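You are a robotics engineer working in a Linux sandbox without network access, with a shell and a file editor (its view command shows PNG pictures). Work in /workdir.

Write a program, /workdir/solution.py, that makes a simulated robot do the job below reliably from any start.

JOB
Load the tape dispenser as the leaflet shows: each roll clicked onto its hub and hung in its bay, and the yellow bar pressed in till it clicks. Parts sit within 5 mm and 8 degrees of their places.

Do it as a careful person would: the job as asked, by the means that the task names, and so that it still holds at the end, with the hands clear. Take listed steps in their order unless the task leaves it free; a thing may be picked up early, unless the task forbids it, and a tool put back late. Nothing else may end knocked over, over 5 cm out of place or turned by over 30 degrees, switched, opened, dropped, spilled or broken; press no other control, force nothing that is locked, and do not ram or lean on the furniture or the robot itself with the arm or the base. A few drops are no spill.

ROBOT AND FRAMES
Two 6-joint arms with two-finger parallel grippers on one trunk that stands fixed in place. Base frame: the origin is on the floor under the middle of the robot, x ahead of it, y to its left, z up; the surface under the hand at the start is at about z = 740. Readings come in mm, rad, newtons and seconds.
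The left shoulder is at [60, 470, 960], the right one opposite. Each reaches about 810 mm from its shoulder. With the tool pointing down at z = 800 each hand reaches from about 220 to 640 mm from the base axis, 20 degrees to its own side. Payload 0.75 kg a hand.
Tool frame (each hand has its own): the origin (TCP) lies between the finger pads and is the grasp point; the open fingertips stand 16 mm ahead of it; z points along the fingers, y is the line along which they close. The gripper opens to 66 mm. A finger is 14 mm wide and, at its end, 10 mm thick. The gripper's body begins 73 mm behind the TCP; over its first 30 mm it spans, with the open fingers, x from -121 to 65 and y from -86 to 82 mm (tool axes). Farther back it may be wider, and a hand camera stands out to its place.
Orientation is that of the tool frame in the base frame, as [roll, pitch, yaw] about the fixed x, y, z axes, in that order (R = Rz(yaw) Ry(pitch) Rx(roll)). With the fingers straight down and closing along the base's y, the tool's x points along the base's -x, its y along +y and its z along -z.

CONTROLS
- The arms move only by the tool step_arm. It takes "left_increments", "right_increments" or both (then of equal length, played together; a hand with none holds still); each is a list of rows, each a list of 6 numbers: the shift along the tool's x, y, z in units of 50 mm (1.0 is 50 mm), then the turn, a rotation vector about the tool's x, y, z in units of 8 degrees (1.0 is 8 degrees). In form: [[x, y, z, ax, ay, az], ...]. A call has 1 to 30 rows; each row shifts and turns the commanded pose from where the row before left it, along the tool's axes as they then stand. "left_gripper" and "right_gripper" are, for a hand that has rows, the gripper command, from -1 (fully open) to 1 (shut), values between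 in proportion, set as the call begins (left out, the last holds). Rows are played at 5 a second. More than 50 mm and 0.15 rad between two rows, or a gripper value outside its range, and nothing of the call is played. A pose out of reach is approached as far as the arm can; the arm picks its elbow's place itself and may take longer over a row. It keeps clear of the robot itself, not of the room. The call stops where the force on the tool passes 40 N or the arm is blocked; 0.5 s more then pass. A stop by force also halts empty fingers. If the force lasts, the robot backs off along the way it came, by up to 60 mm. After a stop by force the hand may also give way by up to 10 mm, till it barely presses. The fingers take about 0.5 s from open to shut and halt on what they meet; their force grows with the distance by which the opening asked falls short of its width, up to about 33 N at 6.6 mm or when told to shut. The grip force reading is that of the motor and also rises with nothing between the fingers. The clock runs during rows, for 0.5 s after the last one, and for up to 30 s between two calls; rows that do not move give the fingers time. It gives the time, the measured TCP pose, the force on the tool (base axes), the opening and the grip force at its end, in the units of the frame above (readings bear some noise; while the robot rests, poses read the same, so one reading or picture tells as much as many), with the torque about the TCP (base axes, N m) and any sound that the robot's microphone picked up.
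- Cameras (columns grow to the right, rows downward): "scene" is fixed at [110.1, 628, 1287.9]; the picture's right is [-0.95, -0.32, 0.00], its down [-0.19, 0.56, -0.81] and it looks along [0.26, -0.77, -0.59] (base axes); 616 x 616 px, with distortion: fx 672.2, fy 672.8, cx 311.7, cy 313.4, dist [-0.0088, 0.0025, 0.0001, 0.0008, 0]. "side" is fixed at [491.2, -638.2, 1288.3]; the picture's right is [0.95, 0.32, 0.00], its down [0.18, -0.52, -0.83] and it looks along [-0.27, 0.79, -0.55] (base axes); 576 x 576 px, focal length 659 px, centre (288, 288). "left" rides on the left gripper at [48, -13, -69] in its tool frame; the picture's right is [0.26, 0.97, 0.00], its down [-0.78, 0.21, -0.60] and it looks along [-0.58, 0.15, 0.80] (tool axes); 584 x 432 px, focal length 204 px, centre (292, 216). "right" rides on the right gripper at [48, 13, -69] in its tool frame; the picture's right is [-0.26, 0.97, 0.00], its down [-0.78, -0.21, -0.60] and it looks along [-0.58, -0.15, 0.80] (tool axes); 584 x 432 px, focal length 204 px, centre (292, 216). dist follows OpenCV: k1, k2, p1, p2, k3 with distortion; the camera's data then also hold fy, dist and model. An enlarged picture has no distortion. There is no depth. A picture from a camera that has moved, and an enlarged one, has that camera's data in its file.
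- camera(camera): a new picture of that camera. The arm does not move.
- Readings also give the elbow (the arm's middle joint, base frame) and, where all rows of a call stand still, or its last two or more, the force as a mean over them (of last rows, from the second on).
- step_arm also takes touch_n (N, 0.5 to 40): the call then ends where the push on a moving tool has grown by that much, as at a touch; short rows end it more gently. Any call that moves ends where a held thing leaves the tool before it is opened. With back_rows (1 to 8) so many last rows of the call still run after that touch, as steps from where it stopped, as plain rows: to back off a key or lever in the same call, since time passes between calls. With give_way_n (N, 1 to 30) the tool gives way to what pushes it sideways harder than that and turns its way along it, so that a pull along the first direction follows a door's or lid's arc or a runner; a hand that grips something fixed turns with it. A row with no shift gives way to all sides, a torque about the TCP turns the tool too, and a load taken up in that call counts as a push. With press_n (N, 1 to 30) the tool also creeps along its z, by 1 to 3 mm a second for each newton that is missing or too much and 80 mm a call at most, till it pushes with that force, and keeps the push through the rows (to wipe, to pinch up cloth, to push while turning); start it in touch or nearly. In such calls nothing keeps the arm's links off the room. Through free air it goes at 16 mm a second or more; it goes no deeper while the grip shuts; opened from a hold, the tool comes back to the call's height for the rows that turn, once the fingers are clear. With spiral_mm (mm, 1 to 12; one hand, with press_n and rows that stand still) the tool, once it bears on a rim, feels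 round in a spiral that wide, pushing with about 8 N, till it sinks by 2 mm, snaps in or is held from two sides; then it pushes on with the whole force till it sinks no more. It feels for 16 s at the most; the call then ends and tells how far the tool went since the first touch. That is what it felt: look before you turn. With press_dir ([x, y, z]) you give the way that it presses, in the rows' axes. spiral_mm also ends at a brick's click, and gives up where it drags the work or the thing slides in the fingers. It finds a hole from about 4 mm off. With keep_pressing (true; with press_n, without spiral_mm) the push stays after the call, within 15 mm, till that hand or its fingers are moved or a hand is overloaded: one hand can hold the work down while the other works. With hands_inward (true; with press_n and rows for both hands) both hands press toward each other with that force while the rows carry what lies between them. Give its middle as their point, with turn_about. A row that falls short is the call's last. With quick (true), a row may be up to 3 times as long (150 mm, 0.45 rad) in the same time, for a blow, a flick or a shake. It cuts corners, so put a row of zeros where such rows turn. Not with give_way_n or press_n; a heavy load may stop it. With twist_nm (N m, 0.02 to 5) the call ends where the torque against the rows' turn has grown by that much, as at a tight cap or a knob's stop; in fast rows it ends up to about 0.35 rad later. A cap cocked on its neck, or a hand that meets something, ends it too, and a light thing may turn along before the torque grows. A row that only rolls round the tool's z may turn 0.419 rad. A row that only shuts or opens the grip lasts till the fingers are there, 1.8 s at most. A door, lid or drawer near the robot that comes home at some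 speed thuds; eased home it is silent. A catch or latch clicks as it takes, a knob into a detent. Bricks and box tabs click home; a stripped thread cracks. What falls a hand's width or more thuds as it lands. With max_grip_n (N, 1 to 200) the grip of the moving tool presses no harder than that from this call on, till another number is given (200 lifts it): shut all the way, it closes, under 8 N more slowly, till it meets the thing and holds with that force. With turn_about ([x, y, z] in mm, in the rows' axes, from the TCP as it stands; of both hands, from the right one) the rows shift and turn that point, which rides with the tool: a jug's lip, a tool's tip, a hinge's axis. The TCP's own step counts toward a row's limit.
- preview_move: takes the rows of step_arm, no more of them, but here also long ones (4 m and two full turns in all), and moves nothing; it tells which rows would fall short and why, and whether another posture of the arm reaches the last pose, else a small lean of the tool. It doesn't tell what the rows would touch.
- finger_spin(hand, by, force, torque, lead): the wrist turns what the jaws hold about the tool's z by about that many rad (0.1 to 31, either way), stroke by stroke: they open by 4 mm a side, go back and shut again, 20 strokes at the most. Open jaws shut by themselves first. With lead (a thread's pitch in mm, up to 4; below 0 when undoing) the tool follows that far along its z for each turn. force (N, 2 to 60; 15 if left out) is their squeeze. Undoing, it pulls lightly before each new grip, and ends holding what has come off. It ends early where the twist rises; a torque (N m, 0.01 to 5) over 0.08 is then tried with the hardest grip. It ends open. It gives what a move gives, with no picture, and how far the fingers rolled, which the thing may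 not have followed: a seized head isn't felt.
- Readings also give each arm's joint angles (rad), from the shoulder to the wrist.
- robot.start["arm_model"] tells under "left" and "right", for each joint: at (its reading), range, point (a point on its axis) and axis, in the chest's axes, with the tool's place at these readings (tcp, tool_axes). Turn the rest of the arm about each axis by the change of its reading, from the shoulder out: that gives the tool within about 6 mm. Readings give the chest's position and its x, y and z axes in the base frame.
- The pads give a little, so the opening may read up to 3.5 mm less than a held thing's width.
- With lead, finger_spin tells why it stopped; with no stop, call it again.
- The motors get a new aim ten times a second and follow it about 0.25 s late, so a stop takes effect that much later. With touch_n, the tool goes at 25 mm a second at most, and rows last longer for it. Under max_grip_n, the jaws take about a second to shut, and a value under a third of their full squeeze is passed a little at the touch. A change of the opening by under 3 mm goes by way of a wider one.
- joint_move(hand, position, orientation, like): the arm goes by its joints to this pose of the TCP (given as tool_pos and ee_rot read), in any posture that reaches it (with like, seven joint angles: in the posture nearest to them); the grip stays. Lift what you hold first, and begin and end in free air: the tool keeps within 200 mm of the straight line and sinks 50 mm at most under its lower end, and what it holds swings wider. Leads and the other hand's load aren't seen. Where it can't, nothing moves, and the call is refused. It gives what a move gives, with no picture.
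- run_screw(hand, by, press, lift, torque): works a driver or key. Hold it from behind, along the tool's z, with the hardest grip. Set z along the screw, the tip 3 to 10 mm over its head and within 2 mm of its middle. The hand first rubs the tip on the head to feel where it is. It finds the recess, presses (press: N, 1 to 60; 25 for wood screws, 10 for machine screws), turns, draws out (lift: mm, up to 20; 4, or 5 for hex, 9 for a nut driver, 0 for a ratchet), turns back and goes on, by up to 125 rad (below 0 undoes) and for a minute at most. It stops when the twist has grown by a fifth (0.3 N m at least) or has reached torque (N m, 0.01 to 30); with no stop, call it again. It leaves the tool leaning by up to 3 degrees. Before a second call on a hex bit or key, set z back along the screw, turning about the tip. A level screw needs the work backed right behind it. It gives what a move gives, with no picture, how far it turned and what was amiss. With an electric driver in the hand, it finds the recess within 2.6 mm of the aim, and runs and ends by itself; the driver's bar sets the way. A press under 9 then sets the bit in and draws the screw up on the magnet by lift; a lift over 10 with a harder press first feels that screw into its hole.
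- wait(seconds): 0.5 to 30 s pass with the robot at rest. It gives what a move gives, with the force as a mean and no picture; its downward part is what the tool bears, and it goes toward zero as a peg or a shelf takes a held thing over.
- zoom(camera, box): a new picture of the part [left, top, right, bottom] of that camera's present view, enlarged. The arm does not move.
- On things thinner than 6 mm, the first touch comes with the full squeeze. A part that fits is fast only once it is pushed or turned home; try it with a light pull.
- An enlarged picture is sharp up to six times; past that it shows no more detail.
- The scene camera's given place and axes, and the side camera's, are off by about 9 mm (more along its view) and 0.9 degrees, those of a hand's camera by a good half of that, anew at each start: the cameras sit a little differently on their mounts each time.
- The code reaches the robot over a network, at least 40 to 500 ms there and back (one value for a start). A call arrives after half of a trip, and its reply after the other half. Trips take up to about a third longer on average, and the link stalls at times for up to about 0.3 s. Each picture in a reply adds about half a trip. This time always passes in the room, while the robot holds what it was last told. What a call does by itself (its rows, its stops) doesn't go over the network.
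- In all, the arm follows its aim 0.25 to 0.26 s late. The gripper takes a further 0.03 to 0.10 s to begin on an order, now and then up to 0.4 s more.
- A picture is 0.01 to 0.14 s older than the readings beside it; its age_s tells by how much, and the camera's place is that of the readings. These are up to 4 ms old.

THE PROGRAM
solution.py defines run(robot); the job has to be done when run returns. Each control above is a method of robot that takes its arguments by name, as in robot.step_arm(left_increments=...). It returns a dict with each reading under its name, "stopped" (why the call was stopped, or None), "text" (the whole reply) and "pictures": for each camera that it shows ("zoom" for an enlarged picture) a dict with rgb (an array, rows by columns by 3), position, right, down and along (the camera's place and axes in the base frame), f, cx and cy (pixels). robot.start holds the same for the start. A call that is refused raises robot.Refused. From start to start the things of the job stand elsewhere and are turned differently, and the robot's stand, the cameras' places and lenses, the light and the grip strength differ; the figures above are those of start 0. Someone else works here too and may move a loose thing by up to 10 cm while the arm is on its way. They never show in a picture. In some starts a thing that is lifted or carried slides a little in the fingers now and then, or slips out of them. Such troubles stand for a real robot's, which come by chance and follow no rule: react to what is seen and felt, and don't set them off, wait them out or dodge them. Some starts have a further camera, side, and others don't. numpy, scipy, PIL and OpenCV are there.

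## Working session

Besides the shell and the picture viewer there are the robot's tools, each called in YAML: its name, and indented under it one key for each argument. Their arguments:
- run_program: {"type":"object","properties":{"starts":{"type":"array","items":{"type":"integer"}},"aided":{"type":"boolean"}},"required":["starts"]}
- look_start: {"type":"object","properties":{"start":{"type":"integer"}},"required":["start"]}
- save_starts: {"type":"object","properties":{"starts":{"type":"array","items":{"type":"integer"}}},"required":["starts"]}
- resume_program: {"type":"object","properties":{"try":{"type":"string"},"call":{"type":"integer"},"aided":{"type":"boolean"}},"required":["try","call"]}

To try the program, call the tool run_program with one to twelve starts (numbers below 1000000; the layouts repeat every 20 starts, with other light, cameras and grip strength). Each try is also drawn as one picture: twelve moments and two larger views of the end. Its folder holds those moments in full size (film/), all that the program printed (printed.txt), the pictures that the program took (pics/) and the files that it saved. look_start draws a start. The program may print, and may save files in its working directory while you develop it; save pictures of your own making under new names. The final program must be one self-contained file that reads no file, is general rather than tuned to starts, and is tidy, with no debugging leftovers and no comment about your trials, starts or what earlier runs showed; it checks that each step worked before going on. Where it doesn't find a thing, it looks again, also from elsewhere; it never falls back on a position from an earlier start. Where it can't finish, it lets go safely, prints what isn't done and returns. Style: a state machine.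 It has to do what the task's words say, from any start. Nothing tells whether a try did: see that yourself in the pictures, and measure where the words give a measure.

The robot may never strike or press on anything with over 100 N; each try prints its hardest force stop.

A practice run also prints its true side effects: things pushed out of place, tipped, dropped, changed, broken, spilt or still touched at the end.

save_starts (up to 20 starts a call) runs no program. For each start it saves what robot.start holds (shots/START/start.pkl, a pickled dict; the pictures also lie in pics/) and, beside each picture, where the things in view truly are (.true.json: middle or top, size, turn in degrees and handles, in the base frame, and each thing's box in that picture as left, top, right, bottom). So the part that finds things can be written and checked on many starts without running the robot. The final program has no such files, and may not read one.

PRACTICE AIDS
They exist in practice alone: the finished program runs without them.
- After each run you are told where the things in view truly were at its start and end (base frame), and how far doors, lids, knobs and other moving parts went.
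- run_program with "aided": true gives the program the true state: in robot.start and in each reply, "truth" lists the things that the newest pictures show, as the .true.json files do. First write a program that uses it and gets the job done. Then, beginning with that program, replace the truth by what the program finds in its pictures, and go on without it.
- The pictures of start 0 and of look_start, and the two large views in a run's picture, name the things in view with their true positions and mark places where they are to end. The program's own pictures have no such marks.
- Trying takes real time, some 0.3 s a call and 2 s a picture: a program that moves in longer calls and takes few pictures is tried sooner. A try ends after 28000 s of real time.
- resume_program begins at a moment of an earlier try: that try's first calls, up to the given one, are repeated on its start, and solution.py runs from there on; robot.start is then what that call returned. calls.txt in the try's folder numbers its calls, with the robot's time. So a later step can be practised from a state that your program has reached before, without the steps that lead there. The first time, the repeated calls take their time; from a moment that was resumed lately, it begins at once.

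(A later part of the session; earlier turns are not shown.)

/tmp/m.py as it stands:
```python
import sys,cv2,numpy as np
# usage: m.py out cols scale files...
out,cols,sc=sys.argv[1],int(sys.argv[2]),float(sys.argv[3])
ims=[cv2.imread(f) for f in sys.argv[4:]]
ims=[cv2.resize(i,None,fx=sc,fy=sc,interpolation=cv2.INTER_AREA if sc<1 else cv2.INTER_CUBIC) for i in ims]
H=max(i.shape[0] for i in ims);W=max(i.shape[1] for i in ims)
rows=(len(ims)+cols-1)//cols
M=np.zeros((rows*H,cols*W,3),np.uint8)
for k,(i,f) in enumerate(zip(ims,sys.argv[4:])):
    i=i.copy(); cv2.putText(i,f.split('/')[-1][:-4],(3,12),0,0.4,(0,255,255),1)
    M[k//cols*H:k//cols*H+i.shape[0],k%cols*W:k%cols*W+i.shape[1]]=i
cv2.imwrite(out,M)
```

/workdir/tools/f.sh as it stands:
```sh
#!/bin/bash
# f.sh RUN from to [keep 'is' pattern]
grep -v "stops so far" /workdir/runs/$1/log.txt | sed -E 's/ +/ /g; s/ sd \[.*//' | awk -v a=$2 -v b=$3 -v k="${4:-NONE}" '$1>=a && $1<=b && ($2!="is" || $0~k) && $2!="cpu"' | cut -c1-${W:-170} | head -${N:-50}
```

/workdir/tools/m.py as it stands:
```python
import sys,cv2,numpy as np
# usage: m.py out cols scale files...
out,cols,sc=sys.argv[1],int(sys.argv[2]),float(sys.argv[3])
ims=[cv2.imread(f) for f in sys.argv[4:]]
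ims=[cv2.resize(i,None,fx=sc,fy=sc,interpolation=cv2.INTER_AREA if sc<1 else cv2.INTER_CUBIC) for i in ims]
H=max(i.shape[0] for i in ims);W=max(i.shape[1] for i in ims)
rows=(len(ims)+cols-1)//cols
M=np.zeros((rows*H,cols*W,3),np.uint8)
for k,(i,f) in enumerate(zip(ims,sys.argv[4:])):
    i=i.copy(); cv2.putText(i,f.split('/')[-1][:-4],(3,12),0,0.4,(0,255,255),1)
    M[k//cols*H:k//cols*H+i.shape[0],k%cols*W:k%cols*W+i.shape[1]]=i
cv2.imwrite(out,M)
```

```bash
cd /workdir && N=70 W=200 tools/f.sh 036_start53 22 38 'bar|dispenser'; echo ...; N=70 W=200 tools/f.sh 036_start53 81 97 'bar|dispenser'; echo ...; N=70 W=200 tools/f.sh 036_start53 132 148 'bar|dispenser'
```

```text
22 track l bar True e0.80 c0.45 sh1.00 [ 0.4 -0.5 -0.1 -0.5 -0.1 -0. ]
22 is dispenser None [439.2 46.2 785. ] [ -0. -0. -96.6] truth None
22 is bar None [547.1 42.4 753. ] [-0.1 -0. 86.7] truth None
22 STATE pick
22 plan 0.34 lw18 0 [0.96, 0.34, 2.02, 0.0, -0.02, -0.0]
23 grip l 36.0 -> 35.9
25 travel l 2 calls [-0.57, 1.02, 0.67, -0.27, 1.28, -2.13] miss [ 3.1 2.3 5.2 2.2 -4.3 5.4] tool [549.5 75.7 835.9]
26 track l bar True e0.86 c0.53 sh1.00 [ 0.6 1.6 -4.1 -0.7 -0.1 -0.1]
27 step l [ -1.1 -0.5 -14.9] miss [ 0.7 1.2 -1. 0. 0. 0.3] F [ 0.8 -0.3 2.2] 35.9
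28 step l [ -1.8 -1.7 -13.9] miss [-0. -0.1 -0.5 0. 0.2 0.2] F [-0.6 0.3 1.9] 35.9
29 step l [ -1.1 -0.4 -14.4] miss [ 1.1 0.5 -0.3 0. 0.3 0.3] F [ 1. -1.4 2.5] 35.9
30 track l bar True e0.86 c0.54 sh1.00 [-0.3 -0.2 -0.5 -0.3 0.3 0.1]
31 step l [ -0.5 -0.3 -13. ] miss [-0.7 -0.4 -1.7 0.1 0.2 0.2] F [-0.5 -0.1 2.1] 35.9
32 step l [ 0.2 0.1 -11.3] miss [-0.3 0.2 5.7 0. 0.2 0. ] F [-3.4 3.5 7. ] 36.5
32 SETBACK pick something is in the way of the left hand
32 is dispenser None [435.7 46.8 785. ] [ -0. -0. -96.5] truth None
32 is bar None [543.6 43.1 753. ] [-0.1 -0. 86.7] truth None
32 STATE recover
33 grip l 36.0 -> 35.9
34 grip r 65.8 -> 65.8
35 step l [-0. -0. 15.2] miss [-1.2 1. -8.9 0.4 0.3 -0.4] F [ 3.2 -1.4 -3.2] 35.9
36 step l [ 1.1 -1. 24.1] miss [ 1.8 -0.9 0.8 -0.2 -0.6 -0.1] F [12.2 -6.3 -4.2] 35.9
37 step l [-1.8 0.9 14.4] miss [-0.6 0.8 -0.9 0.1 0. 0.1] F [ 1.2 0. -2.6] 35.9
38 step l [ 0.5 -0.8 16.1] miss [-0.7 1.1 -3.8 0.4 0.4 0.1] F [ 1.3 -0.4 -2.9] 35.9
38 is dispenser None [435.7 46.8 785. ] [ -0. -0. -96.5] truth None
38 is bar None [543.6 43.1 753. ] [-0.1 -0. 86.7] truth None
38 STATE survey
...
81 track l dispenser True e0.77 c0.79 sh0.37 [-2.2 -4.4 1.4 -1. 0.2 -0.2]
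81 is dispenser None [442. 45.7 785.2] [ -0.1 -0. -96.2] truth None
81 is bar None [551.8 40.8 753. ] [-0.2 0. 87.4] truth None
81 STATE pick
81 plan 0.41 lw18 0 [3.46, 0.3, 2.57, 0.0, -0.04, -0.0]
82 grip l 36.0 -> 35.9
84 travel l 2 calls [-0.59, 0.99, 0.73, -0.22, 1.24, -2.15] miss [ 0.9 1.4 4.9 0.5 -3.2 1.8] tool [552.7 79. 836.8]
85 track l bar True e0.86 c0.59 sh1.00 [ 2.3 1.4 -1.1 -0.6 0. -0.2]
86 step l [ -0.3 0.5 -14.1] miss [-0.8 1.1 -2.4 0. -0. 0.4] F [ 1.6 -1.5 2.7] 35.9
87 step l [ 0.5 -0.6 -11.7] miss [ 0.2 0.3 -1.4 0.1 0. 0.1] F [ 1. -0.6 2.2] 35.9
88 step l [ -0.5 0.2 -12.7] miss [ 1.1 -0.4 0.7 0. 0.2 0.2] F [ 0.6 -0.6 2.1] 35.9
89 track l bar True e0.87 c0.59 sh0.95 [ 0.1 -0.6 -0. -0.3 -0. 0. ]
90 step l [ -0.3 0.2 -13.3] miss [-0.5 0.3 -2.1 0.2 0.3 0.1] F [-4.9 3. 1.7] 35.9
91 step l [ 0.2 -0.1 -11.2] miss [ 0.1 0.3 5.8 -0.3 0.1 0.1] F [ 2.9 -1.1 12.1] 36.9
91 SETBACK pick something is in the way of the left hand
91 is dispenser None [441. 47.1 785.2] [ -0.1 -0. -96.1] truth None
91 is bar None [550.6 42.4 753. ] [-0.2 0. 87.4] truth None
91 STATE recover
92 grip l 36.0 -> 36.0
93 grip r 65.8 -> 65.8
94 step l [-0. 0. 15.4] miss [-2.1 0.9 -8.4 0.5 0.8 -0.4] F [ 1. -0.3 -4.1] 36.0
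95 step l [ 2. -0.9 23.7] miss [-1.4 2.1 -2.5 0.5 0.2 -0.1] F [ 8.5 -5.6 -2.3] 36.0
96 step l [ 1.3 -2.1 17.9] miss [ 0.5 0.3 -1.6 0.2 0.1 0.1] F [ 0.8 -0.3 -2.5] 36.0
97 step l [-0.5 -0.3 17. ] miss [-0.6 -0. -0.7 0.1 0.2 -0.3] F [ 0.4 -1.1 -3.2] 36.0
97 is dispenser None [441. 47.1 785.2] [ -0.1 -0. -96.1] truth None
97 is bar None [550.6 42.4 753. ] [-0.2 0. 87.4] truth None
97 STATE survey
...
132 track l dispenser True e0.77 c0.79 sh0.37 [-1. -3. 1.4 -0.9 0.1 -0.1]
132 is dispenser None [442.7 46.9 785.2] [ -0.1 0. -96.1] truth None
132 is bar None [552. 42.8 753. ] [-0.2 0. 87.4] truth None
132 STATE pick
132 plan 0.40 lw18 3 [3.74, 0.33, 2.56, 0.01, -0.03, -0.0]
133 grip l 36.0 -> 36.0
135 travel l 2 calls [-0.58, 1.0, 0.71, -0.25, 1.24, 1.01] miss [-0.9 0.5 7.8 2.3 -4.3 -3.6] tool [551.9 74.6 838.4]
136 track l bar True e0.83 c0.57 sh1.00 [-1. 0.6 1.2 -0.3 -0.3 0. ]
137 step l [ -0.1 -1. -19.8] miss [ 0.8 1.4 -2.4 0.1 0.1 0.2] F [-2.5 2.7 1.6] 36.0
138 step l [ -0.9 -2.4 -17.4] miss [ 1.3 0.6 -0. 0.1 0. 0.4] F [0. 1.2 2.1] 36.0
139 track l bar True e0.83 c0.50 sh1.00 [ 0.3 -0. -0.2 0. 0.1 0. ]
140 step l [ -0.6 -0.2 -13.2] miss [ 0.5 -0.2 0. 0.1 -0.1 -0.1] F [-0.1 0.4 2.9] 36.0
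141 step l [ -1.1 0.1 -13.2] miss [ 0.8 0. 2.7 0. -0.1 0.1] F [-0.6 1.6 6.5] 36.2
142 step l [-0.8 -0. -2.7] miss [ 1.1 0.1 2.5 -0.3 -0. 0.2] F [ 4.7 -1.5 10.7] 36.7
143 grip l 0 -> 17.4
144 step l [ 0. 0. 17.5] miss [ -1.4 1.8 -10. 0.6 0.4 0. ] F [ 5.1 -3.5 -3.2] 17.4
145 step l [ 1.4 -1.8 27.5] miss [ 1. 0.5 -2.3 0.2 -0.1 0. ] F [ 7.9 -5.4 -3.4] 17.4
146 step l [-1. -0.5 19.8] miss [-0.7 0.1 -2.3 -0. 0.1 -0. ] F [ 1.1 -1.9 -4.2] 17.4
147 step l [ 0.7 -0.1 19.8] miss [-0. 0.6 -0.8 0.3 0.2 -0.1] F [ 0.1 -0.3 -3.3] 17.4
147 is dispenser None [442.9 47.3 785.2] [ -0.1 0. -96.1] truth None
147 is bar left [552.8 43.2 823.2] [-1.7 0.1 87.4] truth None
148 track l bar True e0.76 c0.37 sh0.69 [-0.1 0.5 -1.7 1.6 0. -0.1]
148 plan 0.96 [0.83]
148 STATE set_bar
148 plan 0.96 [3.95]
```

```bash
cd /workdir && cat src/60_motion.py
```

```text
# ---------------------------------------------------------------- keeping clear

TIP = move(PAD_X, 0, FINGERTIP)
# The gripper's body as balls (x, y, z, radius) in the tool frame: rail, housing, camera and wrist.
BODY_BALLS = np.array([(x, y, -79, 5) for x in (-12, 12) for y in (-71, -58, -44, -28, -10, 10, 28, 44, 58, 71)]
                      + [(side * (26 - abs(y) / 7), y, -93, 6) for side in (1, -1) for y in range(-70, 71, 20)]
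                      + [(x, y, z, 16) for x, z in ((-76, -122), (-98, -106)) for y in (-10, 10)]
                      + [(-45, 0, -120, 16), (53, 6, -77, 15), (53, -6, -77, 15), (-6, 0, -118, 33), (0, 0, -165, 40)])


def finger_balls(opening):
    return np.array([(x, side * (opening / 2 + y), z, r) for side in (1, -1) for x, y, z, r in (
        (1, 1, 13, 3), (5.5, 1, 13, 3), (-1, 2, 4, 5), (6, 2, 4, 5), (-3, 5, -8, 7), (7, 5, -8, 7), (-7, 9, -22, 11),
        (7, 9, -22, 11), (-15, 11, -42, 15), (14, 11, -42, 15), (-12, 12, -62, 15), (10, 12, -62, 15))])


def ball_gap(some, others):
    near = others[norm(others[:, :3] - some[:, :3].mean(0)) < 450]
    return (cdist(some[:, :3], near[:, :3]) - some[:, 3:] - near[:, 3]).min(initial=99)


class Room:
    """Distances between an arm, with what it holds, and everything else."""

    def __init__(self, world, arms, things):
        self.world, self.arms, self.things = world, arms, things
        self.front, self.back, self.left, self.right = 250.0, 650.0, 400.0, -400.0

    def mark_out(self, stands):
        """The hubs' stands mark the work place: table edge in front, leaflet behind, other things to both sides."""
        x, y, _ = np.array([self.world.pose(stand)[:3, 3] for stand in stands]).T
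        self.front, self.back, self.left, self.right = x.max() - 205, x.max() + 59, y.max() + 105, y.min() - 170

    def favour(self, thing, x, y):
        """How likely a thing is to lie at these places."""
        free = (y < self.left) & (y > self.right + 75)
        for other in self.things:
            if other is not thing and other.round and other.tumbles and other.pose is not None and other.holder is None:
                middle = carry(self.world.pose(other), other.shape.middle)
                free &= np.hypot(x - middle[0], y - middle[1]) > other.shape.radius + 6
        return (x < self.back + 15) * np.where(free, 1.0, 0.3)

    @staticmethod
    def links(arm, tool, q):
        """Balls (x, y, z, radius) along the upper arm and the forearm."""
        elbow = arm.shoulder + (turn(2, q[0]) @ turn(1, q[1]))[:3, :3] @ arm.UPPER
        wrist = tool[:3, 3] - arm.HAND * tool[:3, 2]
        steps = np.arange(1, 7)[:, None] / 6
        middles = np.vstack([arm.shoulder + (elbow - arm.shoulder) * steps, elbow + (wrist - elbow) * steps])
        return np.c_[middles, np.full(12, 45)]

    def arm_balls(self, arm, tool, q, opening):
        hand = np.vstack([finger_balls(opening), BODY_BALLS])
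        return np.vstack([np.c_[carry(tool, hand[:, :3]), hand[:, 3]], self.links(arm, tool, q)])

    def surroundings(self, points):
        x, y, z = (points - (0, 0, TABLE)).T
        leaflet = np.maximum((self.back - x) * 0.88 + z * 0.47, z - 280)
        tall = np.max([self.left + 200 - y, z - 200, 250 - x], 0)
        return np.min([z, leaflet, tall, np.maximum(self.left - y, z - 90), np.maximum(y - self.right, z - 50),
                       np.maximum(x - 200, z - 105)], 0)

    def leeway(self, thing, points):
        """How far points of a thing that lies on the table are from all else."""
        gaps = [other.shape.distance(carry(inv(self.world.pose(other)), points)).min() for other in self.things
                if other is not thing and other.pose is not None]
        return min(*gaps, self.back - points[:, 0].max())

    def supports(self, thing, pose):
        """False if a thing at this pose would lie in the table, or hang in the air with nothing near it."""
        height = thing.shape.lowest(pose) - TABLE
        return height > -14 and (height < 14 or self.leeway(thing, carry(pose, thing.shape.hull)) < 18)

    def checker(self, arm, opening, other_arm, cargo=None, touching=()):
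        """A function of a tool pose and its joint angles that gives the least gap to anything, in mm.

        The other arm is given as balls. The fingers and the cargo (points in the tool frame) may touch
        the things named in touching.
        """
        world = self.world
        solids = [(thing.shape, inv(world.pose(thing)), thing in touching) for thing in self.things
                  if thing.pose is not None and thing.holder is not arm and not (thing.holder and thing in touching)]
        cargo = np.zeros((0, 3)) if cargo is None else cargo
        hand = np.vstack([BODY_BALLS, finger_balls(opening), np.c_[cargo, np.zeros(len(cargo))]])
        body = 12 + len(BODY_BALLS)
        leniency = 1 + 2.0 * (np.arange(12 + len(hand)) >= body) * bool(touching)

        def gap(tool, q, rival=other_arm):
            balls = np.vstack([self.links(arm, tool, q), np.c_[carry(tool, hand[:, :3]), hand[:, 3]]])
            least = min(40, ((self.surroundings(balls[:, :3]) - balls[:, 3]) * leniency).min())
            for shape, into, touched in solids:
                some = balls[:body] if touched else balls
                points = carry(into, some[:, :3])
                near = norm(points - shape.middle) - some[:, 3] < shape.radius + least
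                if near.any():
                    least = min(least, (shape.distance(points[near]) - some[near, 3]).min())
            return min(least, ball_gap(balls[:len(balls) - len(cargo) * bool(touching)], rival))
        return gap

    def route(self, arm, goal):
        """Joint angles to pass on the way to a goal, ending with it; None if no clear way is found."""
        world, start, other = self.world, arm.q, self.arms[1 - self.arms.index(arm)]
        cargo = None if arm.load is None else carry(world.in_hand(arm.load), arm.load.shape.hull)
        rival = self.arm_balls(other, world.tool(other), other.q, other.opening)
        checker = self.checker(arm, arm.opening, rival, cargo)

        def gap(q):
            return checker(world.tool(arm, q), q)
        ends = [(q, gap(q)) for q in (start, goal)]

        def clear(a, b):
            for t in np.linspace(0, 1, int(np.abs(b - a).max() / 0.05) + 3)[1:-1]:
                q = a + (b - a) * t
                if gap(q) < min(25, *(least - 3 + 60 * np.abs(q - end).max() for end, least in ends)):
                    return False
            return True

        def free(q):
            return q is not None and arm.margin(q) > 0.05 and gap(q) > 25

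        def raised(q, height):
            return world.joints(arm, move(-0.4 * height, 0.4 * height * arm.outward, height) @ world.tool(arm, q), q)
        ways = [[]] + [way for h in (50, 100, 170) for way in
                       ([raised(start, h)], [raised(goal, h)], [raised(start, h), raised(goal, h)])]
        ways += [[(start + goal) / 2 + RANDOM.normal(size=6) * 0.35 - (0, 0.3, 0, 0, 0, 0)] for _ in range(40)]
        for way in ways:
            if all(map(free, way)) and all(map(clear, [start] + way, way + [goal])):
                return way + [goal]
        return None


# ---------------------------------------------------------------- moving

class Setback(Exception):
    """A step did not work; the job looks at how things stand and goes on from there."""


class Motion:
    """Drives the arms by their joints, making up for the droop and the friction of each."""

    def __init__(self, robot, world, room, arms):
        self.robot, self.world, self.room, self.arms = robot, world, room, arms
        self.clicks, self.popped = 0, False

    def call(self, arm, aim, control, **arguments):
        """Run a control that leaves the arm's motors aiming at these joint angles."""
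        reply = control(**arguments)
        for each in self.arms:
            each.read(reply)
        arm.aim = arm.q if reply['stopped'] else aim
        heard = str(reply.get('heard'))
        self.clicks += 'click' in heard or 'snap' in heard
        self.popped |= 'pop' in heard
        if reply['stopped']:
            raise Setback(reply['stopped'])
        for each in self.arms:
            if each.has_lost_load():
                raise Setback('the %s slipped from the %s hand' % (each.load.name, each.side))

    def play(self, arm, aims, still=1, **options):
        """Aim the motors at these joint angles, one a row, and then hold still for some rows."""
        poses, units = [arm.pose(q) for q in (arm.aim, *aims)], np.repeat([50, math.radians(8)], 3)
        rows = [(to_twist(inv(a) @ b) / units).tolist() for a, b in zip(poses, poses[1:])] + [[0.0] * 6] * still
        self.call(arm, aims[-1], self.robot.step_arm, **{arm.side + '_increments': rows}, **options)

    def pause(self, arm):
        self.call(arm, arm.aim, self.robot.wait, seconds=0.5)

    def rest(self, arm, **options):
        """Aim the motors so that the arm stays where it is and pushes on nothing."""
        self.play(arm, [(arm.aim + arm.q + arm.droop) / 2, arm.q + arm.droop], 2, **options)

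    def grip(self, arm, opening):
        arm.asked = opening
        self.rest(arm, **{arm.side + '_gripper': max(-1.0, 1 - opening / 33)})

    @staticmethod
    def learn(arm, direction):
        """After a free move each joint lags its aim by its droop and its play."""
        miss = (arm.aim - arm.q - arm.droop - direction * arm.play) * np.abs(direction)
        arm.droop = np.clip(arm.droop + miss * (0.25, 0.35, 0.35, 0.25, 0.25, 0.25), *arm.DROOPS)
        play = arm.play + direction * miss * (0.2, 0.35, 0.15, 0.05, 0.03, 0.03)
        arm.play = np.clip(play, 0.5 * arm.PLAY, 2 * arm.PLAY)

    def swing(self, arm, aim):
        """Turn all joints evenly; where the robot's own planner finds no way, play that move as rows."""
        try:
            self.call(arm, aim, self.robot.joint_move, hand=arm.side, position=arm.pose(aim)[:3, 3].tolist(),
                      orientation=to_angles(arm.pose(aim)), like=np.insert(aim * arm.signs, 2, 0).tolist())
        except self.robot.Refused:
            count = int(np.abs(aim - arm.aim) @ (1.8, 1.8, 1.5, 1, 1, 1) / 0.14) + 1
            aims = np.linspace(arm.aim, aim, count + 1)[1:]
            for first in range(0, count, 25):
                self.play(arm, list(aims[first:first + 25]))

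    def travel(self, arm, goal):
        """Go through free air to these joint angles."""
        way = self.room.route(arm, goal)
        if way is None:
            raise Setback('no clear way for the %s arm' % arm.side)
        for q in way:
            direction = np.sign(q - arm.q)
            self.swing(arm, np.clip(q + arm.droop + direction * arm.play, *arm.LIMITS.T))
            if np.abs(arm.q - q).max() > 0.15:
                raise Setback('the %s arm did not get there' % arm.side)
        self.pause(arm)
        self.learn(arm, direction)

    def step(self, arm, goal, pace=6.0, free=True):
        """Move the tool to a pose nearby, at a pace in mm a row. Returns by how far it missed."""
        q = self.world.joints(arm, goal, arm.q)
        if q is None or np.abs(q - arm.q).max() > 0.8:
            raise Setback('out of reach of the %s arm' % arm.side)
        change, gap = q - arm.q, arm.gap(self.world.tool(arm), goal)
        direction = np.sign(change) * (np.abs(change) > 0.2 * arm.PLAY)
        lead = arm.q + arm.droop + direction * arm.play
        count = min(int(max(norm(gap[:3]), 150 * norm(gap[3:])) / pace) + 1, 28)
        self.play(arm, [lead + change * (k + 1) / count for k in range(count)])
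        if free and not arm.is_propped():
            self.learn(arm, direction)
        return norm(arm.gap(self.world.tool(arm), goal) * (1, 1, 1, 40, 40, 40))

    def glide(self, arm, goal, stride=20.0, pace=6.0):
        """Move the tool along a straight line, correcting after each stride."""
        start = self.world.tool(arm)
        way = to_twist(inv(start) @ goal)
        count, miss = int(max(norm(way[:3]), 150 * norm(way[3:])) / stride) + 1, 0.0
        for k in range(count):
            miss, before = self.step(arm, start @ from_twist(way * (k + 1) / count), pace), miss
            if min(miss, before) > 12 or miss > 5 and arm.is_propped():
                raise Setback('something is in the way of the %s hand' % arm.side)
        return miss

    def settle(self, arm, goal, precision):
        """Glide to a pose and correct until the tool rests close to it, or bears on something just short of it."""
        miss = self.glide(arm, goal, 14.0)
        for attempt in range(10):
            if miss < (5.0 if arm.is_propped() else precision * (1 + 0.03 * attempt + 0.02 * attempt ** 2)):
                return
            if arm.is_propped():
                break
            miss = self.step(arm, goal)
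        raise Setback('the %s hand does not get to its place' % arm.side)

    def lower(self, arm, goal, depth):
        """Lower the load to a goal through a mouth that far above it; where it catches, try a little to the side."""
        for nudge in arm.load.nudges:
            end = move(*self.world.pose(arm.load)[:3, :3] @ nudge) @ goal
            self.glide(arm, shifted(end, UP, depth + 8))
            self.step(arm, shifted(end, UP, depth + 3), 3.0)
            for height in np.linspace(depth + 3, 0, int(depth / 5) + 3)[1:]:
                miss = self.step(arm, shifted(end, UP, height), 3.0, free=False)
                if miss > (5 if arm.is_propped() else 8):
                    break
            if miss < 4.5:
                return
        raise Setback('the %s has caught on an edge' % arm.load.name)

    def drag(self, arm, shift):
        """Slide what the hand grips over the table, pulling harder while it sticks. Returns how far it went."""
        start, gone, pull = self.world.tool(arm), np.zeros(3), 6.0
        while (shift - gone) @ shift > 3 * norm(shift) and pull < 34 and norm(arm.force) < 32:
            q = self.world.joints(arm, move(*gone) @ start, arm.q)
            if q is None:
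                break
            way = shift * (gone @ shift / (shift @ shift) + 15 / norm(shift)) - gone
            aim = q + arm.droop + pull * way / norm(way) @ arm.levers() / arm.STIFFNESS
            self.play(arm, list(np.linspace(arm.aim, aim, 4)[1:]))
            before, gone = gone, (self.world.tool(arm) - start)[:3, 3] * (1, 1, 0)
            pull += np.interp((gone - before) @ shift / norm(shift), (0, 4, 10), (2, 0.2, -1))
        self.play(arm, list(np.linspace(arm.aim, arm.q + arm.droop, 6)[1:]))
        return gone

    def press(self, arm, force, depth):
        """Push straight down, harder and harder, until something clicks. True if it did."""
        clicks, start = self.clicks, self.world.tool(arm)[:3, 3]
        for level in np.arange(6, force + 0.1, 3):
            missing = np.clip((level * UP - arm.force) * (0.4, 0.4, 0.9), -6, 6)
            self.play(arm, [arm.aim - missing @ arm.levers() / arm.STIFFNESS], 2)
            if self.clicks > clicks or norm(self.world.tool(arm)[:3, 3] - start) > depth:
                break
        self.rest(arm)
        return self.clicks > clicks
```

```bash
cd /workdir && cat src/40_arm.py
```

```text
# ---------------------------------------------------------------- the arms

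def camera_pose(picture):
    left, _, right = np.linalg.svd(np.array([picture['right'], picture['down'], picture['along']], float).T)
    pose = move(*picture['position'])
    pose[:3, :3] = left @ right
    return pose


class Arm:
    """One arm as its motors read it. Joint angles are kept unmirrored, the same for both arms."""

    LIMITS = np.array([(-3.05, 3.05), (-1.81, 1.22), (0.04, 3.1), (-3.05, 3.05), (-1.83, 2.19), (-3.05, 3.05)])
    DROOP = np.array([0.0, -0.022, -0.008, 0.0, -0.002, 0.0])
    DROOPS = (-0.003, -0.036, -0.022, -0.007, -0.01, -0.007), (0.003, -0.008, -0.002, 0.007, 0.004, 0.007)
    PLAY = np.array([0.0045, 0.014, 0.006, 0.003, 0.0015, 0.002])
    STIFFNESS = np.array([50, 265, 227, 20, 60, 15])
    AXES = (2, 1, 1, 0, 1, 0)
    UPPER, FORE, HAND = (59.55, 0.0, 300.0), 300.0, 199.7
    LINKS = (move(), move(), move(*UPPER) @ turn(1, -math.pi / 2), move(FORE), move(), move())
    FLANGE = move(HAND) @ turn(1, math.pi / 2)
    REACH = norm(UPPER) + FORE

    def __init__(self, side, start):
        self.side, self.outward = side, 1 if side == 'left' else -1
        self.signs = np.array([-self.outward, 1, 1, -self.outward, 1, -self.outward])
        self.shoulder = np.add(start['chest position'], start['arm_model'][side]['point'][1]).round()
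        self.read(start)
        self.mount = inv(self.pose(self.q)) @ camera_pose(start['pictures'][side])
        self.droop, self.play, self.aim, self.looked_from = self.DROOP, self.PLAY, self.q + self.DROOP, self.q
        self.whole, self.calibrated, self.placed = None, False, False
        self.load, self.way, self.hold, self.asked, self.way_out = None, None, 0.0, self.opening, None

    def read(self, reply):
        """Take in a reply; the reading of the tool's pose sharpens the coarser joint readings."""
        q = np.delete(reply[self.side + '_joint angles'], 2) * self.signs
        weights = np.array([7, 7, 7, 1200, 1200, 1200])
        slopes = self.slopes(self.pose, q) * weights[:, None]
        tool = from_angles(reply[self.side + '_tool_pos'], reply[self.side + '_ee_rot'])
        error = self.gap(self.pose(q), tool) * weights
        self.q = q + np.linalg.solve(slopes.T @ slopes + np.eye(6) * 1200 ** 2, slopes.T @ error)
        self.opening, self.force = reply[self.side + '_opening'], np.array(reply[self.side + '_force'])

    def has_lost_load(self):
        return self.load is not None and self.opening < self.hold - 6

    def is_propped(self):
        """True if something pushes the tool up by more than the joints' friction can explain."""
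        return self.force[2] > 6.5

    @staticmethod
    def gap(pose, goal):
        """Shift and turn from one pose to another, in base axes."""
        return np.concatenate([goal[:3, 3] - pose[:3, 3], to_twist(goal @ inv(pose))[3:]])

    def slopes(self, model, q):
        here = model(q)
        return np.array([self.gap(here, model(q + step)) for step in np.eye(6) * 1e-5]).T / 1e-5

    def levers(self):
        """The torque (N m) that each joint gives for one newton at the tool along each base axis."""
        return self.slopes(self.pose, self.q)[:3] / 1000

    def frames(self, q):
        frames = [move(*self.shoulder)]
        for link, axis, angle in zip(self.LINKS, self.AXES, q):
            frames.append(frames[-1] @ link @ turn(axis, angle))
        return frames[1:] + [frames[-1] @ self.FLANGE]

    def pose(self, q):
        return self.frames(q)[-1]

    def weight(self, q):
        """Roughly the torque of the arm's own weight on each joint (N m)."""
        frames = self.frames(q)
        masses = [(1, 0.0094, frames[2][:3, 3]), (2, 0.0069, frames[3][:3, 3]),
                  (5, 0.0083, carry(frames[6], (-15, 0, -90)))]
        torques = np.zeros(6)
        for j, (frame, axis) in enumerate(zip(frames, self.AXES)):
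            lever = sum(force * (point - frame[:3, 3]) for last, force, point in masses if j <= last)
            torques[j] = frame[0, axis] * lever[1] - frame[1, axis] * lever[0]
        return torques

    def overreach(self, pose):
        return norm(pose[:3, 3] - self.HAND * pose[:3, 2] - self.shoulder) - self.REACH

    def solve(self, pose):
        """Both sets of joint angles that give this pose; none if it is out of reach."""
        wrist = pose[:3, 3] - self.HAND * pose[:3, 2] - self.shoulder
        span, upper = norm(wrist), norm(self.UPPER)
        if not 10 < span < self.REACH - 0.1:
            return []
        heading, rise = math.atan2(wrist[1], wrist[0]), math.asin(wrist[2] / span)
        at_shoulder = math.acos((upper ** 2 + span ** 2 - self.FORE ** 2) / (2 * upper * span))
        pitch = math.acos((self.FORE ** 2 + span ** 2 - upper ** 2) / (2 * self.FORE * span)) - rise
        shoulder = math.pi / 2 - rise - at_shoulder - math.atan2(self.UPPER[0], self.UPPER[2])
        m = (turn(1, -pitch) @ turn(2, -heading) @ pose)[:3, :3] @ self.FLANGE[:3, :3].T
        return [np.array([heading, shoulder, pitch - shoulder + math.pi / 2, math.atan2(s * m[1, 0], -s * m[2, 0]),
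                          s * math.acos(min(1.0, max(-1.0, m[0, 0]))), math.atan2(s * m[0, 1], s * m[0, 2])])
                for s in (1, -1)]

    def margin(self, q):
        """How far the joint that is nearest to a limit is from it."""
        return np.minimum(q - self.LIMITS[:, 0], self.LIMITS[:, 1] - q).min()

    def ease(self, q):
        """1 well inside the arm's range, 0 or less at a joint limit, at full stretch or with the wrist straight."""
        upper = norm(self.UPPER)
        bend = q[2] - math.atan2(self.UPPER[0], self.UPPER[2])
        span = math.sqrt(upper ** 2 + self.FORE ** 2 + 2 * upper * self.FORE * math.cos(bend))
        return min(1.0, (self.margin(q) - 0.05) / 0.25, (self.REACH - 3 - span) / 30, (abs(q[4]) - 0.2) / 0.4)


# ---------------------------------------------------------------- what is known of the world

class Thing:
    """Something in sight: its pose is in the base frame or, while an arm holds it, in that arm's tool frame.

    rests are its stable poses over the table, the usual one first; yaws and spins are the turns to search by
    colour and by outline. tumbles are all the attitudes it may have after a fall, twins the poses that look alike.
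    riders are the things that sit on it and go where it goes.
    """

    def __init__(self, name, shape, rests, yaws=(0.0,), spins=(0.0,), tumbles=(), twins=()):
        self.name, self.shape, self.rests, self.yaws, self.spins = name, shape, rests, yaws, spins
        self.tumbles, self.twins = [shape.laid(rotation) for rotation in tumbles], twins
        self.pose, self.holder, self.riders, self.round = None, None, [], len(yaws) == 1

    def variances(self, spread):
        return (np.array(spread) * [1, 1, 1, 1, 1, 0.01 if self.round else 1]) ** 2

    def is_edge_on(self, pose):
        """At such a pose in a camera's frame, all circles of a round thing fit any straight edge."""
        middle = carry(pose, self.shape.middle)
        return self.round and abs(middle @ pose[:3, 2]) < 0.15 * norm(middle)


class World:
    """Kalman filter over the errors of both arms and the poses of the things."""

    BASE, OFFSET, SAG, LOCAL, MOUNT = (slice(6 * k, 6 * k + 6) for k in range(5))
    LOCAL_SPREAD = np.array([1.2, 1.2, 1.2, 0.006, 0.006, 0.006])
    ARM_SPREAD = np.concatenate([(4, 4, 8, 0.01, 0.01, 0.01), [0.025] * 6, (1e-4, 0.002, 0.004, 0.012, 0.012, 0.012),
                                 LOCAL_SPREAD, (4, 4, 8, 0.007, 0.007, 0.007)])
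    MIDDLE = move(400, 50, TABLE)

    def __init__(self, arms, things):
        sizes = [30] * len(arms) + [6] * len(things)
        self.at = dict(zip(arms + things, np.split(np.arange(sum(sizes)), np.cumsum(sizes))))
        self.state = np.zeros(sum(sizes))
        self.covariance = np.diag(np.concatenate([self.ARM_SPREAD] * len(arms) + [np.ones(6 * len(things))]) ** 2)

    def tool(self, arm, q=None, state=None):
        """Where the tool truly is at these joint readings."""
        q = arm.q if q is None else q
        errors = (self.state if state is None else state)[self.at[arm]]
        bent = arm.pose(q + errors[self.OFFSET] + errors[self.SAG] * arm.weight(q))
        return self.MIDDLE @ from_twist(errors[self.BASE]) @ inv(self.MIDDLE) @ bent @ from_twist(errors[self.LOCAL])

    def mount(self, arm, state=None):
        return arm.mount @ from_twist((self.state if state is None else state)[self.at[arm]][self.MOUNT])

    def camera(self, arm, state=None):
        return self.tool(arm, state=state) @ self.mount(arm, state)

    def pose(self, thing, state=None):
        pose = thing.pose @ from_twist((self.state if state is None else state)[self.at[thing]])
        return pose if thing.holder is None else self.tool(thing.holder, state=state) @ pose

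    def in_hand(self, thing):
        return thing.pose @ from_twist(self.state[self.at[thing]])

    def joints(self, arm, goal, near, rounds=3):
        """The joint readings, nearest to those given, at which the tool is truly at the goal."""
        q = near
        for _ in range(rounds):
            options = arm.solve(goal @ inv(self.tool(arm, q)) @ arm.pose(q))
            if not options:
                return None
            q = min(options, key=lambda option: np.abs(option - near).sum())
        return q

    def put(self, thing, pose, spread, holder=None):
        """Start afresh on a thing, from a pose in the base frame."""
        thing.pose, thing.holder = pose if holder is None else inv(self.tool(holder)) @ pose, holder
        at = self.at[thing]
        self.state[at] = self.covariance[at, :] = self.covariance[:, at] = 0
        self.loosen(thing, spread)

    def loosen(self, thing, spread):
        at = self.at[thing]
        self.covariance[at, at] += thing.variances(spread)

    def drift(self, arm):
        """The part of an arm's error that no model explains changes as the arm moves."""
        kept = math.exp(-norm(arm.q - arm.looked_from) / 2.0 - 0.005)
        at, arm.looked_from = self.at[arm][self.LOCAL], arm.q
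        self.state[at] *= kept
        self.covariance[at, :] *= kept
        self.covariance[:, at] *= kept
        self.covariance[at, at] += (1 - kept ** 2) * self.LOCAL_SPREAD ** 2

    def linearise(self, arm, thing, state):
        """The thing's pose in the arm's camera frame, and how it depends on the state."""
        def seen(at_state):
            return inv(self.camera(arm, at_state)) @ self.pose(thing, at_state)
        pose, slopes = seen(state), np.zeros((6, len(state)))
        for i in np.concatenate([self.at[owner] for owner in {arm, thing, thing.holder or arm}]):
            nudged = state.copy()
            nudged[i] += 1e-5
            slopes[:, i] = to_twist(inv(pose) @ seen(nudged)) / 1e-5
        return pose, slopes

    def expect(self, arm, thing):
        pose, slopes = self.linearise(arm, thing, self.state)
        return pose, slopes @ self.covariance @ slopes.T

    def update(self, arm, thing, fit, gate=math.inf):
        """Take in a fit, unless it disagrees with what is known by more than the gate allows."""
        ray = inv(fit.pose)[:3, 3] - thing.shape.middle
        noise = fit.covariance * 2 + np.diag([0.15] * 3 + [0.002] * 3) ** 2
        noise[:3, :3] += np.outer(ray, ray) * 0.005 ** 2
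        state = self.state
        for _ in range(3):
            pose, slopes = self.linearise(arm, thing, state)
            difference = to_twist(inv(pose) @ fit.pose) + fit.measured + slopes @ (state - self.state)
            if thing.round:
                difference[5] = 0
            weight = np.linalg.inv(slopes @ self.covariance @ slopes.T + noise)
            gain = self.covariance @ slopes.T @ weight
            state = self.state + gain @ difference
        if difference @ weight @ difference > gate:
            return False
        self.state = state
        self.covariance -= gain @ slopes @ self.covariance
        self.covariance = (self.covariance + self.covariance.T) / 2
        return True
```

```bash
cd /workdir && cat src/70_plans.py
```

```text
# ---------------------------------------------------------------- choosing grips and poses

STAND_OFF, OVER_BAY = 70.0, 100.0
SPARE, WIDE_OPEN = 18.0, 66.0
FLIPS, AROUND = (0.0, math.pi), (-4.0, 4.0)
CRAMPED, MOST_SLIDE = 0.15, 39.0


def pinch(lean, flip, inset=0.0):
    """A tool from above, closing along y and leaning about y; the origin lies on the pads, inset from the tips."""
    return turn(1, lean) @ turn(2, flip) @ DOWN @ inv(TIP) @ move(z=inset)


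def optimise(merit, choices, bounds, rounds=20):
    """The highest merit(choice, *values) that differential evolution finds, as (merit, choice, values)."""
    low, high = np.array(bounds, float).T
    size = 4 + 6 * np.count_nonzero(high - low)

    def trial(choice, values):
        return merit(choice, *values), choice, values

    def worth(result):
        return result[0]
    crowds = [sorted((trial(choice, RANDOM.uniform(low, high)) for _ in range(6 * size)), key=worth)[-size:]
              for choice in choices]
    for generation in range(1, rounds + 1):
        for crowd in crowds:
            for k, (_, choice, values) in enumerate(crowd):
                a, b = (crowd[i][2] for i in RANDOM.choice(size, 2, replace=False))
                leader = crowd[-1 - RANDOM.integers(size // 4)][2]
                child = values + RANDOM.uniform(0.4, 0.9) * (leader - values + a - b)
                crowd[k] = max(crowd[k], trial(choice, np.clip(child, low, high)), key=worth)
            crowd.sort(key=worth)
        crowds.sort(key=lambda crowd: crowd[-1][0])
        if generation % 7 == 0:
            crowds = crowds[len(crowds) // 2:]
    return crowds[-1][-1]


def axis_turns(most):
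    """Rotations that tip a round thing's axis every way, by up to so many degrees."""
    return [turn(2, around) @ turn(1, tip) for tip in degrees(*range(0, most + 1, 18))
            for around in np.linspace(0, 2 * math.pi, 1 + int(17 * math.sin(tip)), endpoint=False)]


class Way:
    """One way to hold a part. In its frame the pads meet at the origin, close along y and come from +z.

    The number where, from -4 to 4, slides that frame along a straight part or turns it about a round one.
    """

    def __init__(self, width, frame, slide=0.0, aside=0.0):
        self.width, self.frame, self.slide, self.aside = width, frame, slide, aside

    def at(self, where):
        return (move(where * self.slide) if self.slide else turn(2, where)) @ self.frame

    def grip(self, flip, lean, where, shallow=0.0, tilt=0.0, skew=0.0):
        """The tool in the part's frame. With tilt or skew, the part turns to the closing fingers."""
        return (self.at(where) @ move(z=2.5 * abs(math.sin(lean))) @ turn(2, skew) @ turn(0, tilt)
                @ pinch(lean, flip, 5 - shallow) @ move(self.aside))

    def cost(self, lean, where, shallow=0.0, tilt=0.0, skew=0.0):
        return 0.25 * abs(lean) + (where * self.slide / 150) ** 2 + 0.03 * shallow + 0.3 * abs(tilt) + 0.4 * abs(skew)


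def rim_way(width, middle, radius=41.0):
    return Way(width, move(radius, 0, middle) @ turn(1, math.pi / 2) @ turn(2, math.pi / 2))


def turned_over(shape):
    return about(shape.middle, turn(0, math.pi))


def axle_ways(shape):
    """Holds on the axle of a hub, at the drum's end and at the flange's."""
    end = move(z=2 * shape.middle[2] - 9)
    return [Way(2 * AXLE, end), Way(2 * AXLE, turned_over(shape) @ end)]


class Part(Thing):
    """A thing that is carried to its base. Only the first of its ways lets it be put there.

    goal(hold, there) is the tool's pose in the base's frame as it does so, given the tool's pose in the
    part's frame and a number from -4 to 4 for what is left free. nudges are the shifts to try where it catches.
    """

    bounds, stand_off, there_cost = [(-0.8, 0.8), AROUND, (0, 0), (0, 0), (0, 0)], STAND_OFF, 0.0
    nudges = [(0, 0, 0), (0, 0, 0), (1.3, 1.3, 0), (-1.3, -1.3, 0), (1.3, -1.3, 0), (-1.3, 1.3, 0)]


class Dispenser(Part):
    """It is never lifted, but may be slid along its y by its post. slide is the next such move, slid their sum."""

    bounds = [(-0.8, 0.8), (-0.5, 0.5), (0, 0), (0, 0), (0, 0)]

    def __init__(self):
        super().__init__('dispenser', dispenser_shape(), [move()], degrees(0, 45, 90, 135), degrees(*range(0, 360, 12)))
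        self.base, self.slide, self.slid = self, 0.0, 0.0
        self.ways = [Way(22, move(0, POST_Y, POST_TOP - 7), 5)]

    def goal(self, hold, there):
        return move(y=self.slide) @ hold


class Bar(Part):
    """It may be held from any of its four long sides; only a hold from above lets its pegs into the sockets."""

    bounds, placing = [(-0.7, 0.7), AROUND, (0, 3), (-0.5, 0.5), (-0.35, 0.35)], 'set_bar'

    def __init__(self, dispenser):
        shape, faces = bar_shape(), [turn(0, angle) for angle in degrees(0, 90, 180, 270)]
        tumbles = [turn(2, yaw) @ turn(1, pitch) @ face for yaw in degrees(*range(0, 180, 12))
                   for pitch in degrees(0, -20, 20, -40, 40, -65, 65) for face in faces]
        super().__init__('bar', shape, [shape.laid(face) for face in faces], degrees(*range(0, 180, 6)),
                         tumbles=tumbles, twins=[about((0, 0, 18), face) for face in faces[1:]])
        self.base = dispenser
        self.ways = [Way(width, move(z=18) @ face @ move(z=1), slide)
                     for face, width, slide in zip(faces, (BAR_WIDTH, BAR_HEIGHT - PEG_LENGTH) * 2, (12, 6) * 2)]

    def seat(self, flip=0.0):
        """The bar, pressed home, in the dispenser's frame."""
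        return move(0, POST_Y, POST_TOP - PEG_LENGTH) @ turn(2, flip)

    def goal(self, hold, there):
        return self.seat(math.pi * (there > 0)) @ hold


class Hub(Part):
    """It stays on its stand until it bears its roll, and is carried only if it has fallen off."""

    placing = 'set_hub'

    def __init__(self, name, width, colours, stand):
        shape = hub_shape(width, colours)
        super().__init__(name, shape, [move(z=AXLE_END)], tumbles=axis_turns(180), twins=[turned_over(shape)])
        self.base, self.ways = stand, [*axle_ways(shape), rim_way(width + 2, shape.middle[2], 32)]

    def goal(self, hold, there):
        return move(z=AXLE_END + 1) @ turn(2, there) @ hold


class Roll(Part):
    """Origin in the middle of its lower face. It is held by its wall, with one finger inside, or by its rim."""

    placing = 'set_roll'

    def __init__(self, name, radius, width, colour, hub):
        super().__init__(name, roll_shape(radius, width, colour), [move()], tumbles=axis_turns(90))
        self.base, self.width = hub, width
        self.ways = [Way(radius - BORE, move((BORE + radius) / 2, 0, width - 5) @ turn(2, math.pi / 2), aside=PAD_X),
                     rim_way(width, width / 2)]

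    def goal(self, hold, there):
        """The roll goes down over its hub until the inner finger is nearly on the drum."""
        lowest = carry(hold, [(-2, 0, FINGERTIP), (8.5, 0, FINGERTIP)])[:, 2].min()
        return move(z=FLANGE_HIGH + self.width + 3 - lowest) @ turn(2, there) @ hold

    def thumbs(self, lean, flip):
        """The wide open fingers with their tips on the roll's upper face."""
        return move(26 - 4 * math.tanh(9 * lean), 0, self.width + 5 * abs(math.sin(lean))) @ pinch(lean, flip)


class Reel(Part):
    """A roll clicked onto its hub. It hangs at the dispenser's x; side is +1 where its flange faces -x."""

    stand_off, there_cost, placing = OVER_BAY, 0.06, 'hang_reel'
    nudges = [(0, 0, along) for along in (0, 1.5, -1.5, 3, -3)]

    def __init__(self, name, radius, width, colours, dispenser, x, side):
        shape = hub_shape(width, colours, radius)
        super().__init__(name, shape, [move(z=AXLE_END)], tumbles=axis_turns(180), twins=[turned_over(shape)])
        self.base, self.radius, self.x, self.side = dispenser, radius, x, side
        self.ways = [rim_way(width + 1, shape.middle[2] - 0.5), *axle_ways(shape)]

    def seat(self, lean=0.0):
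        """The hung reel in the dispenser's frame, its x axis leaning from the vertical about the axle."""
        return (move(self.x, SEAT_Y, SEAT_Z) @ turn(0, lean) @ turn(1, self.side * math.pi / 2)
                @ turn(2, math.pi * (self.side > 0)) @ move(*-self.shape.middle))

    def goal(self, hold, there):
        return move(0.5 * self.side) @ self.seat(0.24 * there) @ turn(2, -math.atan2(-hold[1, 2], -hold[0, 2])) @ hold


class Bay:
    """What goes into one bay: at first a hub and a roll, later the reel that they make."""

    def __init__(self, label, hub_label, radius, width, colours, dispenser, x, side):
        self.stand = Thing('stand of the %s hub' % hub_label, stand_shape(), [move()])
        self.hub = Hub(hub_label + ' hub', width, colours[1:], self.stand)
        self.roll = Roll(label + ' roll', radius, width, colours[0], self.hub)
        self.reel = Reel(label + ' reel', radius, width, colours, dispenser, x, side)
        self.parts, self.clicks, self.presses = [self.hub, self.roll], 0, 0

    def regroup(self):
        """Go over from hub and roll to the reel, or back."""
        for part in self.parts:
            part.pose = None
        self.parts = [self.reel] if self.hub in self.parts else [self.hub, self.roll]


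class Planner:
    """Rates poses by how easily an arm reaches them and how much room they leave."""

    def __init__(self, world, room, arms, parked):
        self.world, self.room, self.arms, self.parked = world, room, arms, parked
        self.failures = []

    def other(self, arm):
        return self.arms[1 - self.arms.index(arm)]

    def is_parked(self, arm):
        return np.abs(arm.q - self.parked[arm]).max() < 0.15

    def checker(self, arm, opening, cargo=None, touching=()):
        """Gaps for one arm while the other is parked."""
        other = self.other(arm)
        rival = self.room.arm_balls(other, other.pose(self.parked[other]), self.parked[other], 66)
        return self.room.checker(arm, opening, rival, cargo, touching)

    def rate(self, arm, gap, pose, back=UP, depth=STAND_OFF):
        """Merit (above 0 if it can be done, 1 at best) and joint angles of a pose that is entered from its back."""
        overreach = arm.overreach(pose)
        if overreach > -1:
            return -0.5 - overreach / 100, None
        q = max(arm.solve(pose), key=lambda angles: arm.ease(angles) - 0.2 * abs(angles[3]))
        read = pose @ inv(self.world.tool(arm, q)) @ arm.pose(q)
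        ease = 1.0
        for at in (shifted(read, back, depth), read):
            if arm.overreach(at) > -1:
                return -0.5 - arm.overreach(at) / 100, None
            near = min(arm.solve(at), key=lambda angles: np.abs(angles - q).sum())
            ease = min(ease, arm.ease(near), 3 - 3 * np.abs(near - q).max())
        merit = min(ease, gap(pose, near) / 18) if ease > -0.3 else ease
        for distance in (18, 36, depth) if depth else ():
            if merit > 0 and (back[2] < 0.95 or pose[2, 3] + distance < TABLE + 70):
                merit = min(merit, gap(shifted(pose, back, distance), near) / 18)
        if merit <= 0:
            return merit / 3, near
        repeats = sum(norm(arm.gap(failed, pose) * (1, 1, 1, 60, 60, 60)) < 25 for failed in self.failures)
        return math.sqrt(merit) * (1 - 0.04 * abs(q[3]) - 0.02 * abs(q[5])) * 0.6 ** max(repeats - 1, 0), near

    def placing(self, arm, part):
        """A function of a hold and of where it goes that rates the placing of a part."""
        gap, base = self.checker(arm, part.ways[0].width + 13, touching=[part, part.base]), self.world.pose(part.base)

        def merit(hold, there):
            worth = self.rate(arm, gap, base @ part.goal(hold, there), UP, part.stand_off)[0]
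            return worth - part.there_cost * abs(there)
        return merit

    def best_place(self, arm, part):
        """How well and where an arm can place the part as it holds it now."""
        worth, _, (there,) = optimise(self.placing(arm, part), [inv(self.world.in_hand(part))], [AROUND], 6)
        return worth, there

    def best_holds(self, arm, part):
        """How well an arm could place a part, and with what lean, for each flip of the hand."""
        way, placing = part.ways[0], self.placing(arm, part)

        def merit(flip, lean, there):
            return placing(way.grip(flip, lean, 0), there) - way.cost(lean, 0)
        leans = (0, 0) if isinstance(part, Reel) else part.bounds[0]
        results = [optimise(merit, [flip], [leans, AROUND], 6) for flip in FLIPS]
        return [(worth, flip, how[0]) for worth, flip, how in results]

    def best_grip(self, part):
        """Worth, arm, way, flip and the rest of a grip: one that also places the part, or else one to hand it over."""
        lying = self.world.pose(part)
        ways = [way for way in part.ways if max((lying @ way.at(where))[2, 2] for where in range(-3, 4)) > 0.5]
        gaps = {(arm, way): self.checker(arm, way.width + SPARE, touching=[part]) for arm in self.arms for way in ways}
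        placing = {arm: self.placing(arm, part) for arm in self.arms}

        def picking(arm, way, flip, lean, where, shallow, tilt, skew):
            frame, tool = lying @ way.at(where), lying @ way.grip(flip, lean, where, shallow, tilt, skew)
            worth = self.rate(arm, gaps[arm, way], tool, frame[:3, 2])[0]
            if worth > 0 and skew:
                turned = carry(frame @ turn(2, skew) @ inv(way.at(where)), part.shape.hull)
                worth = min(worth, max(self.room.leeway(part, turned) / 6 + 0.3, 0.5 - 10 * abs(skew)))
            return worth - 0.5 * (1 - frame[2, 2])

        def direct(choice, there, *how):
            (arm, way, flip), worth = choice, picking(*choice, *how)
            return (min(worth, placing[arm](way.grip(flip, *how[:3]), there)) if worth > 0 else worth) - way.cost(*how)

        def indirect(choice, *how):
            (arm, way, _), worth = choice, picking(*choice, *how) - choice[1].cost(*how)
            return max(min(worth, able[self.other(arm)]), 0.4 * min(worth, able[arm])) + 0.1 * worth
        rounds, best = 35 if part.ways[0].slide else 20, (-math.inf,)
        if part.ways[0] in ways:
            choices = itertools.product(self.arms, ways[:1], FLIPS)
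            worth, choice, how = optimise(direct, choices, [AROUND, *part.bounds], rounds)
            best = (worth, choice, how[1:]) if worth + choice[1].cost(*how[1:]) > 0 else best
        if best[0] < 0.25:
            able = {arm: max(self.best_holds(arm, part))[0] for arm in self.arms}
            other = optimise(indirect, itertools.product(self.arms, ways, FLIPS), part.bounds, rounds)
            best = other if other[0] > best[0] + 0.25 else best
        return (best[0], *best[1], best[2])

    def best_slide(self, dispenser, part, least):
        """The slide of the dispenser that leaves the best grip on a part; 0 if no grip is worth at least so much."""
        here, best = dispenser.pose, 0.0
        for slide in np.array([-1, 1, -0.5, 0.5]) * MOST_SLIDE - dispenser.slid:
            dispenser.pose = here @ move(y=slide)
            pose = self.world.pose(dispenser)
            if pose[0, 3] > self.room.front + 55 and self.room.leeway(dispenser, carry(pose, dispenser.shape.hull)) > 6:
                worth = self.best_grip(part)[0]
                if worth > least and abs(slide) > 8:
                    least, best = worth, slide
        dispenser.pose = here
        return best

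    def entry(self, arm, gap, pose, back=UP, depth=STAND_OFF):
        """The joint angles from which a pose is entered."""
        merit, q = self.rate(arm, gap, pose, back, depth)
        q = self.world.joints(arm, shifted(pose, back, depth), q) if merit > 0 else None
        if q is None:
            raise Setback('the %s arm cannot reach that far' % arm.side)
        return q

    def viewpoint(self, arm, target, distance):
        """Joint angles for a steep view of a point, in the part of the picture that the fingers leave free."""
        heading, gap = math.atan2(*(target - arm.shoulder)[1::-1]), self.checker(arm, arm.opening)
        eye = move(0.16 * distance - arm.mount[0, 3], 0, -arm.mount[2, 3] - distance)

        def pose(lean):
            return move(*target) @ turn(2, heading) @ turn(1, -lean) @ turn(2, -heading) @ DOWN @ eye
        best = max(np.linspace(0, 1, 21), key=lambda lean: self.rate(arm, gap, pose(lean), UP, 0)[0] - 0.4 * lean)
        return self.entry(arm, gap, pose(best), UP, 0)
```

```bash
cd /workdir && ls runs/036_start53/ov | head -40 | tr '\n' ' '; python tools/m.py /tmp/m.png 2 1.0 runs/036_start53/ov/026.jpg runs/036_start53/ov/030.jpg runs/036_start53/ov/089.jpg runs/036_start53/ov/139.jpg
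```

```text
006.jpg 007.jpg 008.jpg 009.jpg 010.jpg 011.jpg 017.jpg 018.jpg 019.jpg 020.jpg 021.jpg 022.jpg 026.jpg 030.jpg 042.jpg 043.jpg 044.jpg 045.jpg 046.jpg 052.jpg 053.jpg 054.jpg 055.jpg 061.jpg 062.jpg 063.jpg 064.jpg 065.jpg 071.jpg 072.jpg 073.jpg 074.jpg 080.jpg 081.jpg 085.jpg 089.jpg 103.jpg 104.jpg 105.jpg 106.jpg 
```

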